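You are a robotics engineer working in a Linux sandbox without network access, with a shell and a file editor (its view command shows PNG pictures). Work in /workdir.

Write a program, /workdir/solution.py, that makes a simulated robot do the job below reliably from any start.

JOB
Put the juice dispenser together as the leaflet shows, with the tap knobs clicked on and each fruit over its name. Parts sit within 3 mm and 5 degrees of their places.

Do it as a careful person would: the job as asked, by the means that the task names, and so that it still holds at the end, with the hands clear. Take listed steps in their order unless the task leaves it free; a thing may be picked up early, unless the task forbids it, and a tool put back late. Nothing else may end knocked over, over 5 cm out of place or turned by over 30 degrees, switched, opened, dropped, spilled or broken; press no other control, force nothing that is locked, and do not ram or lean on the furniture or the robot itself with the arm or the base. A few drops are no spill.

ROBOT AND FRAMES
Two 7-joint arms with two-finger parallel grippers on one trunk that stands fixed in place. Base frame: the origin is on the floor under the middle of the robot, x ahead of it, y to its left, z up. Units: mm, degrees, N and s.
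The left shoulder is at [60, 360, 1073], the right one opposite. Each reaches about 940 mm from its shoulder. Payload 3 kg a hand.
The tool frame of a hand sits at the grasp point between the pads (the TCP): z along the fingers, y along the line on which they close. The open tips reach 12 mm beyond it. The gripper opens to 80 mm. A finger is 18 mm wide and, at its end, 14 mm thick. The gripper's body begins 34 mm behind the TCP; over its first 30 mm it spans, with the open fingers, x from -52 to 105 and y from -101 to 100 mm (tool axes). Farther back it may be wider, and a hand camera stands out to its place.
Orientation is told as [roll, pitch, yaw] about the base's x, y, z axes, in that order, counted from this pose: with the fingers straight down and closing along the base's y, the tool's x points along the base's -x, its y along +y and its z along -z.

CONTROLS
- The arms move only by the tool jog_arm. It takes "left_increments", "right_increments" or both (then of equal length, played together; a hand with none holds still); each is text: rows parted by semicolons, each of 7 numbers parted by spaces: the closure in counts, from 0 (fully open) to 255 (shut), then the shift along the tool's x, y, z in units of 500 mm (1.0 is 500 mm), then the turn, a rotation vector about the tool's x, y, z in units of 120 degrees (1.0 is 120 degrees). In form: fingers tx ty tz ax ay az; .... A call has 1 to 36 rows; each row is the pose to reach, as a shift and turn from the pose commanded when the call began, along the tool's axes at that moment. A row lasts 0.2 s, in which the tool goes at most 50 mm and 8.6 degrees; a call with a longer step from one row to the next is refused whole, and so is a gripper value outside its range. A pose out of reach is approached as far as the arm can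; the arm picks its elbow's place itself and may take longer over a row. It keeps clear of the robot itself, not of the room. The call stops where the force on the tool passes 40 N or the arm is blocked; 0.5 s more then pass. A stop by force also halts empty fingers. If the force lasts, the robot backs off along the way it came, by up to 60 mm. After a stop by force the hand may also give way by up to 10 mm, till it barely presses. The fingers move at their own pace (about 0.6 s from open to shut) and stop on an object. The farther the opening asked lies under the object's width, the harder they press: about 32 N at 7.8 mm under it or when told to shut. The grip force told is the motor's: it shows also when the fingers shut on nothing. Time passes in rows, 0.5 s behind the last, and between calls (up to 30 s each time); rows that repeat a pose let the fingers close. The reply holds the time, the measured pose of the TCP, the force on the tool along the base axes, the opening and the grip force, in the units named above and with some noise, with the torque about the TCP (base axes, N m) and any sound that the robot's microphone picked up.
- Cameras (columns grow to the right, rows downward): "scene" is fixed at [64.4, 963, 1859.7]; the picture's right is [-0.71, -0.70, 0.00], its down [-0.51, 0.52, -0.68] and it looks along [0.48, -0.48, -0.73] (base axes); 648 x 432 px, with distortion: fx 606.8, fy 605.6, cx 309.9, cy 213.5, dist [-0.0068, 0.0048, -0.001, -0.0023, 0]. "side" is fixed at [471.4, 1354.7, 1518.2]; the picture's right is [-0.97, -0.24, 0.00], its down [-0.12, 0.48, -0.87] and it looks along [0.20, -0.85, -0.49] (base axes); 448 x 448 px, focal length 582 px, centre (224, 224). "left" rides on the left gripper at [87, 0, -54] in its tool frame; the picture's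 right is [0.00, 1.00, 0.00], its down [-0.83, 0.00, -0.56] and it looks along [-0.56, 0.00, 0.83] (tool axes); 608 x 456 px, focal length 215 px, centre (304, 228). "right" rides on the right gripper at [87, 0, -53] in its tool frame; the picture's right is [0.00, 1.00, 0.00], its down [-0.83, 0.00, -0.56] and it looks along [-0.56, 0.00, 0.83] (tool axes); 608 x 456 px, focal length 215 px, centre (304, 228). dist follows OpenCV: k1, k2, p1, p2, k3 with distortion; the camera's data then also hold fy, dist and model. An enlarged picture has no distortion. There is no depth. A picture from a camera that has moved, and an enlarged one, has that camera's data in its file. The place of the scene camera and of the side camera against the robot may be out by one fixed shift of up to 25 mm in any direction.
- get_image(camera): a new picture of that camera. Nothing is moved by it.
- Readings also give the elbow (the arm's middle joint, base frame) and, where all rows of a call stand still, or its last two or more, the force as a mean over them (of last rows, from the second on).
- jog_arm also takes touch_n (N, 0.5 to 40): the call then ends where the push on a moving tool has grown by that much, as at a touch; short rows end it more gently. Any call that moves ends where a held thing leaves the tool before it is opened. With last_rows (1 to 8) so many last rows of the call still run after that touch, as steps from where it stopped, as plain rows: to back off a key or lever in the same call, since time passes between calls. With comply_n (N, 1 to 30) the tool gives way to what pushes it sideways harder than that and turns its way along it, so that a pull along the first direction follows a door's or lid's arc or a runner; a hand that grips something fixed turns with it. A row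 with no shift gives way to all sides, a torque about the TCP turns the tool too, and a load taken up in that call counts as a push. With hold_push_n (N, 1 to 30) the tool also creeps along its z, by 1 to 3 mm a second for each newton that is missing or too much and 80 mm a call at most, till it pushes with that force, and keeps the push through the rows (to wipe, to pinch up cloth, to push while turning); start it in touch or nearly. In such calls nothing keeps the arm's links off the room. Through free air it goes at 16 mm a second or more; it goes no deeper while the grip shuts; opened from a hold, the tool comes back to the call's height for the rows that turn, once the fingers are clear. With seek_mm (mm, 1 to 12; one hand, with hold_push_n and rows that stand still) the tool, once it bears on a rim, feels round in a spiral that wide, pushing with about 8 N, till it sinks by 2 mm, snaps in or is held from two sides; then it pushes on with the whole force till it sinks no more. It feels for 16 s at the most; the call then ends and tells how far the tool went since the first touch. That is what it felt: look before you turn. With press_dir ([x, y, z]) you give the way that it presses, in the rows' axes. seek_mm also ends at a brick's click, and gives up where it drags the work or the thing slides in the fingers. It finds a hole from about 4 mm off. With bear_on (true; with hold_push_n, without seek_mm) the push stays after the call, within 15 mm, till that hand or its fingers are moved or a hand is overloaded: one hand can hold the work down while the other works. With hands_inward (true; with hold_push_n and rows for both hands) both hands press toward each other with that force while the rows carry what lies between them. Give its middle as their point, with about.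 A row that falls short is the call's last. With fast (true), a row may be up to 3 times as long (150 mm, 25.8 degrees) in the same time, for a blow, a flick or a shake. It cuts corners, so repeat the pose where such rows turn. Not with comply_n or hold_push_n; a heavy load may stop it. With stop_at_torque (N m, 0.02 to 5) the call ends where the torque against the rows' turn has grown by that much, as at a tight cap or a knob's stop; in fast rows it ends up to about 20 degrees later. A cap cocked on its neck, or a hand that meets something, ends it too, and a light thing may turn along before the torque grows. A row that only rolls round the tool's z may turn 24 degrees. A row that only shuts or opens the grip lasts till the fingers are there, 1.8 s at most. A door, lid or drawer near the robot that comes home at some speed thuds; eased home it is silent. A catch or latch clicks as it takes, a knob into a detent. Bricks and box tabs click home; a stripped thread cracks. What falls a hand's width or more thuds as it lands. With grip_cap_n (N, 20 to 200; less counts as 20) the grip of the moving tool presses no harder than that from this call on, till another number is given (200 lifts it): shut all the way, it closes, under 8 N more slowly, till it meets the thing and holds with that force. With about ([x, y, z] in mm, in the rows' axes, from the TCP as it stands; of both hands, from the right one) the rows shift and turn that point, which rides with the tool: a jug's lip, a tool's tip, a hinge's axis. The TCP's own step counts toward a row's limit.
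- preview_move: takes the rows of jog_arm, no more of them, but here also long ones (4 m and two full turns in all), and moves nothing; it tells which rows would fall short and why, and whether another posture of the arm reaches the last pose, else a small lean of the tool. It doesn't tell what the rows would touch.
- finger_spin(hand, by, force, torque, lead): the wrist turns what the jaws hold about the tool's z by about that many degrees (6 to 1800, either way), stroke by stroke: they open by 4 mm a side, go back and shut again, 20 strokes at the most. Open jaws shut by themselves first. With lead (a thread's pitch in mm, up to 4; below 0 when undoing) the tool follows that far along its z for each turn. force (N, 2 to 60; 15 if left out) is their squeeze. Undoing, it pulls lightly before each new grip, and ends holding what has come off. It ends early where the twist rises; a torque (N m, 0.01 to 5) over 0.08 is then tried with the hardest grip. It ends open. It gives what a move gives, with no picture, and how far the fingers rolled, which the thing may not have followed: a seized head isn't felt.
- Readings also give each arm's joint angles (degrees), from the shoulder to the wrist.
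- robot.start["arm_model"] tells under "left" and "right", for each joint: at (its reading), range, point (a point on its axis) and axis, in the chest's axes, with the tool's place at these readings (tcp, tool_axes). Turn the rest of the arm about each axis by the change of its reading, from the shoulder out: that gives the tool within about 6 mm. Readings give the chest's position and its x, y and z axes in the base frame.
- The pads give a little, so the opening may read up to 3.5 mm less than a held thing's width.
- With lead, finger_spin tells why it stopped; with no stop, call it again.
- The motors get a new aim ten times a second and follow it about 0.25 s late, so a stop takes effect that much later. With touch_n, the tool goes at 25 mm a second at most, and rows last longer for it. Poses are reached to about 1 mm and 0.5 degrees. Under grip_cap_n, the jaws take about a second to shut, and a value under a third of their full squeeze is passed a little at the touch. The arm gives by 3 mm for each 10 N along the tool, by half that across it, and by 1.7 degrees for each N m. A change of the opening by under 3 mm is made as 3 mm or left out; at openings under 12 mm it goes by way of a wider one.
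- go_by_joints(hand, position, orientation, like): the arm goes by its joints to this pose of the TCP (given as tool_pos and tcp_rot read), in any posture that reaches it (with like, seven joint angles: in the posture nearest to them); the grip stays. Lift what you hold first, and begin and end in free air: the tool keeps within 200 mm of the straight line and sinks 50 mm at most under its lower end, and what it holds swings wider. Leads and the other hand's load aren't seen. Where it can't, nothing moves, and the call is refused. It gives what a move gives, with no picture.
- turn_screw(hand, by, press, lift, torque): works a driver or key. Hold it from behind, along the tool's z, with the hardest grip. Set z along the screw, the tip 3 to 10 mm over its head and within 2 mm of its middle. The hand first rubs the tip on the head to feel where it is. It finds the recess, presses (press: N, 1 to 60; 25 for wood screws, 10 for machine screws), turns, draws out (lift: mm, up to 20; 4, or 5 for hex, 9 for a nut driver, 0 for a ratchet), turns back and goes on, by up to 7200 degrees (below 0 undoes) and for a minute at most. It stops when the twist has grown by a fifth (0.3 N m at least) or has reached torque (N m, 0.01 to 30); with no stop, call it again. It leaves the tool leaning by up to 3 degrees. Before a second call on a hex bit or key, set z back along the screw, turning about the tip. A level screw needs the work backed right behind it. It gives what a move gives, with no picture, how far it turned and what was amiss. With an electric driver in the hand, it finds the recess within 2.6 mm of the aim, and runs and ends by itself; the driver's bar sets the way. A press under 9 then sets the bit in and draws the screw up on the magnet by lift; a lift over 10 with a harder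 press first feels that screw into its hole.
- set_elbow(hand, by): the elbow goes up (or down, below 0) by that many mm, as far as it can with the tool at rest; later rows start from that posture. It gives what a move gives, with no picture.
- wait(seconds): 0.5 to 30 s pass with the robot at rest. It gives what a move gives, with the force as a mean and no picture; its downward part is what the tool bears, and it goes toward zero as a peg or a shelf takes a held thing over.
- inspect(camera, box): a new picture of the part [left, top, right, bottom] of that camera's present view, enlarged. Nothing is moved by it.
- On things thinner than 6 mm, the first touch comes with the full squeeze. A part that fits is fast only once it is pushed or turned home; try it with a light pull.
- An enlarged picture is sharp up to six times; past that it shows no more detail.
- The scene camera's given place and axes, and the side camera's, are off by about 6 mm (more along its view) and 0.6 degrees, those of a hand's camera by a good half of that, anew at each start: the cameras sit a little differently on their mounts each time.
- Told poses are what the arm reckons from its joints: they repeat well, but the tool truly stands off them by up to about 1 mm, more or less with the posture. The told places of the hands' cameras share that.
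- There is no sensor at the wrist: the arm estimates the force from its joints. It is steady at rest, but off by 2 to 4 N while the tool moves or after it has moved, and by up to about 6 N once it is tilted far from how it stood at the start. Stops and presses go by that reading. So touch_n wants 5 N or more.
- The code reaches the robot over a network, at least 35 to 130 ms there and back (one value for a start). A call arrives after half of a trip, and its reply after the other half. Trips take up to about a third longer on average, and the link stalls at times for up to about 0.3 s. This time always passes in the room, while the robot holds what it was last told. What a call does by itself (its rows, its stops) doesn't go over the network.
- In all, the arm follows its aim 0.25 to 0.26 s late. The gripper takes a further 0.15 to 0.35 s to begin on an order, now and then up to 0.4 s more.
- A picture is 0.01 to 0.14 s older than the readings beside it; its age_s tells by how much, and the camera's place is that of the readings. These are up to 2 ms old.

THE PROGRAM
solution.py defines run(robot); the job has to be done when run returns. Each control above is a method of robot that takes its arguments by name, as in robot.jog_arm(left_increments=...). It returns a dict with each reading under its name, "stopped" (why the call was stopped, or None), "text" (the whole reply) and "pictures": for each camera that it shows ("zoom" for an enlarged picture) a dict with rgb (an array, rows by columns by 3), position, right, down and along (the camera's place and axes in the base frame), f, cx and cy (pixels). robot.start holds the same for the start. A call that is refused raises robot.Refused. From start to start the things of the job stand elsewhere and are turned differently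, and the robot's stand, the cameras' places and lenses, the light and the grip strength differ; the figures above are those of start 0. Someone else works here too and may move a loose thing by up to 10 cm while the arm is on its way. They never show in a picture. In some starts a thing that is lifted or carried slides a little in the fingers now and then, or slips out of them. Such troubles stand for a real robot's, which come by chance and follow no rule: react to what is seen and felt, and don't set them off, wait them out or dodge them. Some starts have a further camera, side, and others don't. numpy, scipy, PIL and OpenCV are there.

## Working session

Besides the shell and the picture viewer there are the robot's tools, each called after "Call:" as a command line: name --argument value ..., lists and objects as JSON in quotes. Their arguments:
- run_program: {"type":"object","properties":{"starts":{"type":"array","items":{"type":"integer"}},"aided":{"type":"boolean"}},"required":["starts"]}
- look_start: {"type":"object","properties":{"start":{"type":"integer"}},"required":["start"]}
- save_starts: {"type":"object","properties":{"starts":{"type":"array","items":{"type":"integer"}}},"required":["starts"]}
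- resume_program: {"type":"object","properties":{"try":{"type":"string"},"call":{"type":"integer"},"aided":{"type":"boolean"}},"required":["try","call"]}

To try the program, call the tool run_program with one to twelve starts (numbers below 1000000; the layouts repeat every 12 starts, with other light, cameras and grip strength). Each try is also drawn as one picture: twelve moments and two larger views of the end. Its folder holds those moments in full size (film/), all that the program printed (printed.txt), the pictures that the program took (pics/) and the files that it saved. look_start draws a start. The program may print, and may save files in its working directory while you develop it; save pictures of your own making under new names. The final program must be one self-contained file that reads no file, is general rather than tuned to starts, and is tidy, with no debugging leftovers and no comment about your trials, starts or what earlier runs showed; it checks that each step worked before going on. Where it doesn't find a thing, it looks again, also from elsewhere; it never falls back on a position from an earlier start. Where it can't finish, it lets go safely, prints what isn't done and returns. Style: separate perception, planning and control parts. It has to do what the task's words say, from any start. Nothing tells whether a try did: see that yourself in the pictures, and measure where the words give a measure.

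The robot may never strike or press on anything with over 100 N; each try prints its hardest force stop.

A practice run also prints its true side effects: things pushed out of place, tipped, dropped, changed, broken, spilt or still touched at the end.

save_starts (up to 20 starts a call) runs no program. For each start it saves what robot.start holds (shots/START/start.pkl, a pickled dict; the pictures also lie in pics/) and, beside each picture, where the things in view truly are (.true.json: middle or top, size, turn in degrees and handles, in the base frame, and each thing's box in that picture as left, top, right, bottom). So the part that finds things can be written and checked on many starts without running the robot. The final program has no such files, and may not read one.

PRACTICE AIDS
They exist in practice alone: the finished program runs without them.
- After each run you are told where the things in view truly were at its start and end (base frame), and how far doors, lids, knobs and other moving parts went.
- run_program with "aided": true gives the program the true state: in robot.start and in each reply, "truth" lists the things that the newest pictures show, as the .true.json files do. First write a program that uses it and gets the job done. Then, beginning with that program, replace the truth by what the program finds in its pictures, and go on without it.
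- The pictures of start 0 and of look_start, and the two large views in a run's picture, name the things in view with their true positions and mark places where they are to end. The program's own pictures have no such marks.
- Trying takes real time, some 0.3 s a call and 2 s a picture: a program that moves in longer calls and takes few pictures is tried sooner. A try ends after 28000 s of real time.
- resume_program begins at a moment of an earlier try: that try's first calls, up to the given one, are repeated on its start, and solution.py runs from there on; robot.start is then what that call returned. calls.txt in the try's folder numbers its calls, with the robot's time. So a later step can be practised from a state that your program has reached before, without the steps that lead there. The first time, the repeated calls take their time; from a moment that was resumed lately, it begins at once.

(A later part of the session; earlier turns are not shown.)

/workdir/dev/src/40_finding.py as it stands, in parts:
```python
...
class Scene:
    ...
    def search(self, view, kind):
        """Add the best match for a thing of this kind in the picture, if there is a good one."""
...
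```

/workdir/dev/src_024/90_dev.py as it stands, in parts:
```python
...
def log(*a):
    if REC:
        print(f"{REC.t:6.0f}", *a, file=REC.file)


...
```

Call:
run_program --starts '[12,14,16,17,19,21]' --aided true

```text
start 12: the program ran to its end; ended at 1073 s after 529 calls; force stops 0; side effects: none; picture: runs/025_start12/film.png
truly, at the start (base frame, mm): drip pan middle [611.0, 303.0, 751.0], turned -87.0 degrees; drip grid middle [597.0, 378.0, 754.0], turned -91.0 degrees; bowl seal middle [592.0, 452.0, 746.0], turned -98.0 degrees; paddle bearing middle [696.0, 595.0, 748.0], turned -63.0 degrees; dispenser bowl middle [826.0, 340.0, 802.0], turned -90.0 degrees; stirring paddle middle [705.0, 504.0, 790.0], turned -95.0 degrees; bowl lid middle [843.0, 516.0, 756.0], turned -74.0 degrees; tap piston middle [713.0, 405.0, 769.0], turned -90.0 degrees; mango topper middle [757.0, -205.0, 787.0], turned -90.0 degrees; drip pan middle [625.0, -101.0, 751.0], turned -108.0 degrees; drip grid middle [635.0, -200.0, 754.0], turned -76.0 degrees; bowl seal middle [645.0, -277.0, 746.0], turned -91.0 degrees; paddle bearing middle [640.0, -384.0, 748.0], turned -67.0 degrees; dispenser bowl middle [826.0, -140.0, 802.0], turned -90.0 degrees; stirring paddle middle [728.0, -308.0, 790.0], turned -94.0 degrees; bowl lid middle [852.0, -312.0, 756.0], turned -90.0 degrees
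truly, at the end (base frame, mm): drip pan middle [628.0, 278.0, 751.0], turned -93.0 degrees; drip grid middle [658.0, 171.0, 764.0], turned 90.0 degrees; bowl seal middle [775.0, 172.0, 876.0], turned -114.0 degrees; paddle bearing middle [775.0, 172.0, 928.0], turned -98.0 degrees; dispenser bowl middle [752.0, 172.0, 932.0], turned -90.0 degrees; stirring paddle middle [943.0, 284.0, 764.0], turned 133.0 degrees; bowl lid middle [818.0, 342.0, 756.0], turned 48.0 degrees; tap piston middle [666.0, 278.0, 768.0], turned 70.0 degrees; mango topper middle [757.0, -205.0, 787.0], turned -90.0 degrees; drip pan middle [659.0, 171.0, 757.0], turned -90.0 degrees; drip grid middle [635.0, -200.0, 754.0], turned -76.0 degrees; bowl seal middle [641.0, -63.0, 768.0], turned 109.0 degrees; paddle bearing middle [715.0, -150.0, 746.0], turned -95.0 degrees; dispenser bowl middle [826.0, -140.0, 802.0], turned -90.0 degrees; stirring paddle middle [728.0, -308.0, 790.0], turned -94.0 degrees; bowl lid middle [852.0, -312.0, 756.0], turned -90.0 degrees

start 14: the program ran to its end; ended at 2030 s after 1106 calls; force stops 0; side effects: none; picture: runs/025_start14/film.png
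truly, at the start (base frame, mm): drip pan middle [626.0, 209.0, 751.0], turned -59.0 degrees; drip grid middle [606.0, 297.0, 754.0], turned -89.0 degrees; bowl seal middle [592.0, 389.0, 746.0], turned -78.0 degrees; paddle bearing middle [658.0, 463.0, 748.0], turned -78.0 degrees; dispenser bowl middle [826.0, 240.0, 802.0], turned -90.0 degrees; stirring paddle middle [702.0, 396.0, 790.0], turned -93.0 degrees; bowl lid middle [848.0, 424.0, 756.0], turned -101.0 degrees; tap piston middle [713.0, 305.0, 769.0], turned -90.0 degrees; mango topper middle [757.0, -305.0, 787.0], turned -90.0 degrees; drip pan middle [630.0, -202.0, 751.0], turned -92.0 degrees; drip grid middle [629.0, -284.0, 754.0], turned -74.0 degrees; bowl seal middle [638.0, -380.0, 746.0], turned -99.0 degrees; paddle bearing middle [571.0, -360.0, 748.0], turned -121.0 degrees; dispenser bowl middle [826.0, -240.0, 802.0], turned -90.0 degrees; stirring paddle middle [733.0, -419.0, 790.0], turned -99.0 degrees; bowl lid middle [891.0, -397.0, 756.0], turned -103.0 degrees
truly, at the end (base frame, mm): drip pan middle [659.0, 71.0, 757.0], turned -90.0 degrees; drip grid middle [660.0, 71.0, 764.0], turned -90.0 degrees; bowl seal middle [775.0, 72.0, 876.0], turned -160.0 degrees; paddle bearing middle [775.0, 71.0, 928.0], turned -72.0 degrees; dispenser bowl middle [750.0, 71.0, 932.0], turned -90.0 degrees; stirring paddle middle [665.0, 447.0, 764.0], turned -13.0 degrees; bowl lid middle [774.0, 71.0, 1004.0], turned -180.0 degrees; tap piston middle [680.0, 72.0, 908.0], turned -87.0 degrees; mango topper middle [774.0, 71.0, 1032.0], turned 163.0 degrees; drip pan middle [631.0, -167.0, 755.0], turned -98.0 degrees; drip grid middle [629.0, -284.0, 754.0], turned -74.0 degrees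; bowl seal middle [775.0, -72.0, 876.0], turned -100.0 degrees; paddle bearing middle [621.0, -250.0, 746.0], turned -80.0 degrees; dispenser bowl middle [921.0, -335.0, 797.0], turned 86.0 degrees; stirring paddle middle [733.0, -419.0, 790.0], turned -99.0 degrees; bowl lid middle [889.0, -401.0, 756.0], turned -103.0 degrees

start 16: the program ran to its end; ended at 1391 s after 730 calls; force stops 8, the hardest at 53 N; side effects: twin topper lime on the floor; picture: runs/025_start16/film.png
truly, at the start (base frame, mm): drip pan middle [610.0, 217.0, 751.0], turned -109.0 degrees; drip grid middle [637.0, 303.0, 754.0], turned -96.0 degrees; bowl seal middle [615.0, 380.0, 746.0], turned -89.0 degrees; paddle bearing middle [744.0, 506.0, 748.0], turned -95.0 degrees; dispenser bowl middle [826.0, 240.0, 802.0], turned -90.0 degrees; stirring paddle middle [705.0, 438.0, 790.0], turned -85.0 degrees; bowl lid middle [854.0, 397.0, 756.0], turned -92.0 degrees; tap piston middle [713.0, 305.0, 769.0], turned -90.0 degrees; mango topper middle [757.0, -305.0, 787.0], turned -90.0 degrees; drip pan middle [611.0, -213.0, 751.0], turned -82.0 degrees; drip grid middle [626.0, -310.0, 754.0], turned -92.0 degrees; bowl seal middle [611.0, -397.0, 746.0], turned -84.0 degrees; paddle bearing middle [598.0, -473.0, 748.0], turned -119.0 degrees; dispenser bowl middle [826.0, -240.0, 802.0], turned -90.0 degrees; stirring paddle middle [709.0, -398.0, 790.0], turned -86.0 degrees; bowl lid middle [850.0, -422.0, 756.0], turned -76.0 degrees
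truly, at the end (base frame, mm): drip pan middle [631.0, 89.0, 763.0], turned -88.0 degrees; drip grid middle [639.0, 314.0, 754.0], turned -101.0 degrees; bowl seal middle [775.0, 72.0, 876.0], turned 178.0 degrees; paddle bearing middle [765.0, 216.0, 748.0], turned -124.0 degrees; dispenser bowl middle [760.0, 53.0, 932.0], turned -38.0 degrees; stirring paddle middle [655.0, 484.0, 790.0], turned -81.0 degrees; bowl lid middle [854.0, 397.0, 756.0], turned -92.0 degrees; tap piston middle [713.0, 305.0, 769.0], turned -90.0 degrees; mango topper middle [757.0, -305.0, 787.0], turned -90.0 degrees; drip pan middle [614.0, 261.0, 766.0], turned 169.0 degrees; drip grid middle [626.0, -310.0, 754.0], turned -92.0 degrees; bowl seal middle [775.0, -73.0, 876.0], turned -23.0 degrees; paddle bearing middle [672.0, -339.0, 746.0], turned -163.0 degrees; dispenser bowl middle [746.0, -85.0, 939.0], turned -96.0 degrees; stirring paddle middle [709.0, -398.0, 790.0], turned -86.0 degrees; bowl lid middle [764.0, -98.0, 1012.0], turned -41.0 degrees

start 17: the program ran to its end; ended at 1776 s after 850 calls; force stops 0; side effects: none; picture: runs/025_start17/film.png
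truly, at the start (base frame, mm): drip pan middle [633.0, 312.0, 751.0], turned -90.0 degrees; drip grid middle [611.0, 388.0, 754.0], turned -86.0 degrees; bowl seal middle [603.0, 481.0, 746.0], turned -67.0 degrees; paddle bearing middle [598.0, 568.0, 748.0], turned -98.0 degrees; dispenser bowl middle [826.0, 340.0, 802.0], turned -90.0 degrees; stirring paddle middle [711.0, 511.0, 790.0], turned -80.0 degrees; bowl lid middle [841.0, 517.0, 756.0], turned -91.0 degrees; tap piston middle [713.0, 405.0, 769.0], turned -90.0 degrees; mango topper middle [757.0, -205.0, 787.0], turned -90.0 degrees; drip pan middle [601.0, -96.0, 751.0], turned -83.0 degrees; drip grid middle [622.0, -187.0, 754.0], turned -111.0 degrees; bowl seal middle [589.0, -267.0, 746.0], turned -87.0 degrees; paddle bearing middle [610.0, -324.0, 748.0], turned -77.0 degrees; dispenser bowl middle [826.0, -140.0, 802.0], turned -90.0 degrees; stirring paddle middle [716.0, -315.0, 790.0], turned -68.0 degrees; bowl lid middle [894.0, -328.0, 756.0], turned -76.0 degrees
truly, at the end (base frame, mm): drip pan middle [628.0, 193.0, 763.0], turned -92.0 degrees; drip grid middle [611.0, 388.0, 754.0], turned -86.0 degrees; bowl seal middle [775.0, 171.0, 877.0], turned -80.0 degrees; paddle bearing middle [723.0, 325.0, 748.0], turned 5.0 degrees; dispenser bowl middle [751.0, 172.0, 932.0], turned -90.0 degrees; stirring paddle middle [770.0, 273.0, 767.0], turned 90.0 degrees; bowl lid middle [868.0, 304.0, 781.0], turned -69.0 degrees; tap piston middle [680.0, 171.0, 908.0], turned 122.0 degrees; mango topper middle [757.0, -205.0, 787.0], turned -74.0 degrees; drip pan middle [659.0, 28.0, 757.0], turned -90.0 degrees; drip grid middle [659.0, 28.0, 764.0], turned -90.0 degrees; bowl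 seal middle [776.0, 28.0, 876.0], turned -12.0 degrees; paddle bearing middle [775.0, 172.0, 928.0], turned 29.0 degrees; dispenser bowl middle [751.0, 27.0, 932.0], turned -91.0 degrees; stirring paddle middle [722.0, -324.0, 790.0], turned -49.0 degrees; bowl lid middle [775.0, 27.0, 1004.0], turned -39.0 degrees

start 19: the program ran to its end; ended at 1178 s after 655 calls; force stops 0; side effects: twin knob lime on the floor; picture: runs/025_start19/film.png
truly, at the start (base frame, mm): drip pan middle [619.0, 396.0, 751.0], turned -88.0 degrees; drip grid middle [634.0, 470.0, 754.0], turned -89.0 degrees; bowl seal middle [617.0, 546.0, 746.0], turned -107.0 degrees; paddle bearing middle [741.0, 707.0, 748.0], turned -123.0 degrees; dispenser bowl middle [826.0, 440.0, 802.0], turned -90.0 degrees; stirring paddle middle [712.0, 614.0, 790.0], turned -104.0 degrees; bowl lid middle [901.0, 613.0, 756.0], turned -94.0 degrees; tap piston middle [713.0, 505.0, 769.0], turned -90.0 degrees; mango topper middle [757.0, -105.0, 787.0], turned -90.0 degrees; drip pan middle [633.0, -9.0, 751.0], turned -90.0 degrees; drip grid middle [625.0, -81.0, 754.0], turned -88.0 degrees; bowl seal middle [611.0, -184.0, 746.0], turned -88.0 degrees; paddle bearing middle [598.0, -253.0, 748.0], turned -58.0 degrees; dispenser bowl middle [826.0, -40.0, 802.0], turned -90.0 degrees; stirring paddle middle [709.0, -203.0, 790.0], turned -72.0 degrees; bowl lid middle [877.0, -210.0, 756.0], turned -58.0 degrees
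truly, at the end (base frame, mm): drip pan middle [659.0, 271.0, 757.0], turned -90.0 degrees; drip grid middle [660.0, 272.0, 764.0], turned -90.0 degrees; bowl seal middle [770.0, 405.0, 767.0], turned -162.0 degrees; paddle bearing middle [776.0, 272.0, 928.0], turned 45.0 degrees; dispenser bowl middle [826.0, 440.0, 802.0], turned -90.0 degrees; stirring paddle middle [776.0, 272.0, 939.0], turned -90.0 degrees; bowl lid middle [901.0, 613.0, 756.0], turned -94.0 degrees; tap piston middle [713.0, 505.0, 769.0], turned -90.0 degrees; mango topper middle [757.0, -105.0, 787.0], turned -90.0 degrees; drip pan middle [635.0, 103.0, 763.0], turned -93.0 degrees; drip grid middle [625.0, -81.0, 754.0], turned -88.0 degrees; bowl seal middle [775.0, 128.0, 876.0], turned -61.0 degrees; paddle bearing middle [775.0, 127.0, 928.0], turned -19.0 degrees; dispenser bowl middle [751.0, 127.0, 932.0], turned -90.0 degrees; stirring paddle middle [775.0, 127.0, 939.0], turned -90.0 degrees; bowl lid middle [776.0, 127.0, 1004.0], turned -43.0 degrees

start 21: the program ran to its end; ended at 2677 s after 1686 calls; force stops 0; side effects: none; picture: runs/025_start21/film.png
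truly, at the start (base frame, mm): drip pan middle [634.0, 304.0, 751.0], turned -92.0 degrees; drip grid middle [599.0, 394.0, 754.0], turned -77.0 degrees; bowl seal middle [602.0, 496.0, 746.0], turned -84.0 degrees; paddle bearing middle [708.0, 591.0, 748.0], turned -105.0 degrees; dispenser bowl middle [826.0, 340.0, 802.0], turned -90.0 degrees; stirring paddle middle [700.0, 491.0, 790.0], turned -95.0 degrees; bowl lid middle [862.0, 544.0, 756.0], turned -97.0 degrees; tap piston middle [713.0, 405.0, 769.0], turned -90.0 degrees; mango topper middle [757.0, -205.0, 787.0], turned -90.0 degrees; drip pan middle [616.0, -127.0, 751.0], turned -84.0 degrees; drip grid middle [626.0, -212.0, 754.0], turned -83.0 degrees; bowl seal middle [606.0, -286.0, 746.0], turned -85.0 degrees; paddle bearing middle [734.0, -395.0, 748.0], turned -91.0 degrees; dispenser bowl middle [826.0, -140.0, 802.0], turned -90.0 degrees; stirring paddle middle [754.0, -295.0, 790.0], turned -83.0 degrees; bowl lid middle [888.0, -318.0, 756.0], turned -88.0 degrees
truly, at the end (base frame, mm): drip pan middle [637.0, 206.0, 763.0], turned -92.0 degrees; drip grid middle [599.0, 395.0, 754.0], turned -77.0 degrees; bowl seal middle [776.0, 172.0, 876.0], turned -85.0 degrees; paddle bearing middle [784.0, 222.0, 878.0], turned -106.0 degrees; dispenser bowl middle [844.0, 383.0, 802.0], turned -84.0 degrees; stirring paddle middle [700.0, 491.0, 790.0], turned -95.0 degrees; bowl lid middle [862.0, 544.0, 756.0], turned -97.0 degrees; tap piston middle [713.0, 405.0, 769.0], turned -90.0 degrees; mango topper middle [757.0, -205.0, 787.0], turned -90.0 degrees; drip pan middle [616.0, -130.0, 751.0], turned -83.0 degrees; drip grid middle [626.0, -212.0, 754.0], turned -83.0 degrees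; bowl seal middle [775.0, 28.0, 876.0], turned 19.0 degrees; paddle bearing middle [775.0, 28.0, 928.0], turned -147.0 degrees; dispenser bowl middle [751.0, 28.0, 932.0], turned -90.0 degrees; stirring paddle middle [775.0, 28.0, 939.0], turned -90.0 degrees; bowl lid middle [775.0, 28.0, 1004.0], turned -59.0 degrees
```

```bash
cd /workdir; cat > dev/ds.py <<'EOF'
import re,glob,sys
sq=lambda s:re.sub(r'\s+',' ',s).replace('. ',' ').replace('.]',']').replace('[ ','[').replace(' ]',']').strip()
for f in sorted(sum((glob.glob(f'/workdir/runs/{r}*/log.txt') for r in sys.argv[1:] if r!='all'),[])):
    print(f.split('/')[-2]);ev=[];ok=[]
    for l in open(f):
        if m:=re.search(r'  # (\d+)',l): i=int(m[1])
        elif m:=re.search(r'DROP .*(\[.*\])',l): ev=[sq(m[1])+f' #{i+1}']
        elif m:=re.search(r'found (.*?) ([\d.]+) \[.*?\] (\d+) ?(\| truth (\[.*?\]) tilt (\d+))?',l): ev.append(f'F:{m[1].split()[-1]} {m[2]} t{m[3]}'+(f'/{m[6]}' if m[4] else ''))
        elif m:=re.search(r'TROUBLE (.*)',l):
            if m[1]!='test drop': ev.append('!'+' '.join(m[1].split()[1:4]))
        elif 'grip' in l and 'regrip' not in l: ev.append('g')
        elif m:=re.search(r'RESULT (.*) (-?1) (True|False) (.*)',l):
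            if m[4]=='ok' and not any(e[0]=='!' for e in ev) and 'all' not in sys.argv:
                if m[3]=='True': ok.append(m[1]+' '+','.join(e.split()[-1] for e in ev if e[0]=='F'))
            else: print('  ',l.split()[0],m[1],m[2],m[4][:18],'|',' '.join(ev[:9]),'...'*(len(ev)>9))
            ev=[]
    print('   clean:',ok)
EOF
python3 dev/ds.py 025
```

```text
025_start12
   170 drip pan -1 FAILED no hand can |  
   610 seal -1 FAILED not found i | [-74 -245 135] #49 
   784 bearing -1 FAILED no hand can | [-64 -268 118] #69 F:knob 1.0 t0 F:bearing 0.86 t90/90 
   926 paddle 1 FAILED no hand can | [-5 94 366] #76 F:paddle 0.78 t110/111 
   1007 piston 1 FAILED not found i | [-87 142 204] #83 
   1069 lid 1 FAILED not found i | [-1 72 311] #92 
   clean: ['drip pan t180/7', 'drip grid t180/140,t90/90,t0,t90/90,t90/90', 'bearing t90/90,t0/156']
025_start14
   164 drip pan 1 ok | [-157 137 50] #17 F:pan 0.83 t0/7 !lies otherwise than g 
   204 drip pan -1 FAILED no hand can | [-156 -137 60] #26 F:pan 0.9 t180/7 
   664 bearing -1 FAILED no hand can | [-123 -245 107] #57 F:bearing 0.9 t90/90 
   784 bowl -1 FAILED not found i | [36 -214 330] #64 
   1359 paddle 1 FAILED the paddle  | [-48 281 181] #73 F:paddle 0.79 t110/111 !fingers met something !fingers met something g F:paddle 0.74 t110/111 g F:paddle 0.8 t110/111 g ...
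   1759 knob 1 ok | [-144 191 148] #132 F:knob 0.94 t86 g F:knob 0.63 t180 !is no longer F:knob 0.65 t0 !is no longer F:knob 0.66 t0 !lies otherwise than ...
   1844 lid 1 ok | g !slipped out of F:lid 0.99 t0/0 g !slipped out of F:lid 0.98 t0/0 g 
   2019 mango 1 ok | [-18 -281 126] #181 F:mango 0.88 t93/84 !lies otherwise than g F:mango 0.98 t93/84 g 
   clean: ['drip grid t0/0', 'seal t0/0,t0', 'bearing t0/0']
025_start16
   193 drip pan 1 FAILED no hand can | [-152 45 56] #18 F:pan 0.71 t90/0 !lies otherwise than !lies otherwise than 
   531 drip pan -1 FAILED no hand can | [-167 -154 57] #26 F:pan 0.79 t180/0 g F:pan 0.94 t90/90 !have been moved F:pan 1.0 t90/0 !lies otherwise than g !left arm does ...
   798 bearing 1 FAILED not found i | [-11 220 176] #58 F:grid 0.86 t0/0 
   835 bearing -1 FAILED no hand can | [-122 -346 72] #67 F:bearing 0.82 t90/90 
   1050 bowl 1 FAILED not found i | [-0 130 307] #71 !left arm was !left arm was !left arm was F:bowl 0.81 t0/0 !left arm was !left arm was !left arm was !left arm was ...
   1253 knob -1 FAILED not found i | [-66 -234 108] #121 F:knob 1.0 t0 
   1385 lime -1 FAILED not found i | [-5 34 302] #138 
   clean: ['bowl t0/0,t0/0', 'lid t0/0']
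025_start17
   224 drip pan 1 FAILED no hand can | [-151 45 56] #17 F:pan 0.86 t90/0 !lies otherwise than !lies otherwise than 
   697 drip pan -1 ok | [-176 -155 56] #25 F:pan 0.85 t180/0 g F:pan 0.78 t90/90 F:pan 1.0 t90/90 F:paddle 0.78 t0/0 g F:pan 1.0 t90/90 g ...
   921 seal 1 ok | !is no longer F:seal 0.97 t0/0 g g 
   1137 bearing -1 FAILED no hand can |  
   1291 paddle 1 FAILED no hand can | [-36 253 243] #94 F:paddle 0.73 t110/111 F:bearing 0.94 t0/0 
   1550 piston -1 FAILED not found i | [-93 -95 239] #106 
   1617 knob 1 FAILED not found i | [-91 102 237] #115 
   1668 lid 1 FAILED not found i | [33 248 264] #124 
   1771 lime -1 FAILED no hand can | [-18 289 186] #140 F:lime 0.66 t93 
   clean: ['drip grid t0/0', 'bearing t0/0', 'bowl t0/0', 'piston t0/0', 'lid t0/0']
025_start19
   267 drip pan -1 FAILED not found i | [-151 -45 56] #24 
   423 seal 1 FAILED not found i | [-45 150 225] #41 
   649 bearing 1 ok | [-18 301 153] #55 F:bearing 0.82 t90/90 g !sits too badly F:bearing 0.86 t90/90 g 
   1043 knob -1 FAILED not found i | [-75 -161 190] #96 
   clean: ['drip pan t0/0', 'drip grid t0/0', 'bearing t0/0', 'paddle t0/0', 'lime t0']
025_start21
   370 drip pan 1 FAILED no hand can | [-151 72 56] #17 F:pan 0.66 t90/0 g !left arm does !left arm does F:pan 0.91 t90/0 g !fingers did not F:pan 0.78 t180/0 ...
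   370 drip pan -1 FAILED no hand can |  
   669 bearing 1 FAILED not found i | [-8 118 229] #47 
   768 bearing -1 ok | g !slipped out of F:bearing 1.0 t0/0 g 
   2353 bowl 1 FAILED the bowl wo | g !does not go F:bowl 0.84 t0/0 !is no longer F:bowl 0.92 t0/0 g !does not go F:bowl 0.85 t0/0 g ...
   2534 piston -1 FAILED not found i | [-86 -142 204] #208 F:knob 1.0 t0 
   2670 lime -1 FAILED not found i | [-4 -1 315] #223 
   clean: ['seal t0/0']
```

```bash
cd /workdir && python3 dev/rv.py 025_start12 17 025_start14 26 025_start16 18 26 025_start19 24 025_start12 49 83 92 025_start16 58 025_start17 106 115 124 025_start19 41 025_start21 47 208 223 raw; grep -h -E "gone" runs/025*/log.txt | awk '{print $3,$4}' | sed 's/\[.*//' | sort | uniq -c; for s in 12 16 21; do grep -m1 -B1 "=====" runs/025_start$s/log.txt | head -1; done
```

```text
      1 bearing 
      2 bowl 
      2 drip grid
      8 drip pan
      5 knob 
      5 paddle 
    74 survey [ 663. -400.  740.] missing []
    73 survey [ 665. -500.  740.] missing []
    62 survey [664. 440. 740.] missing []
```

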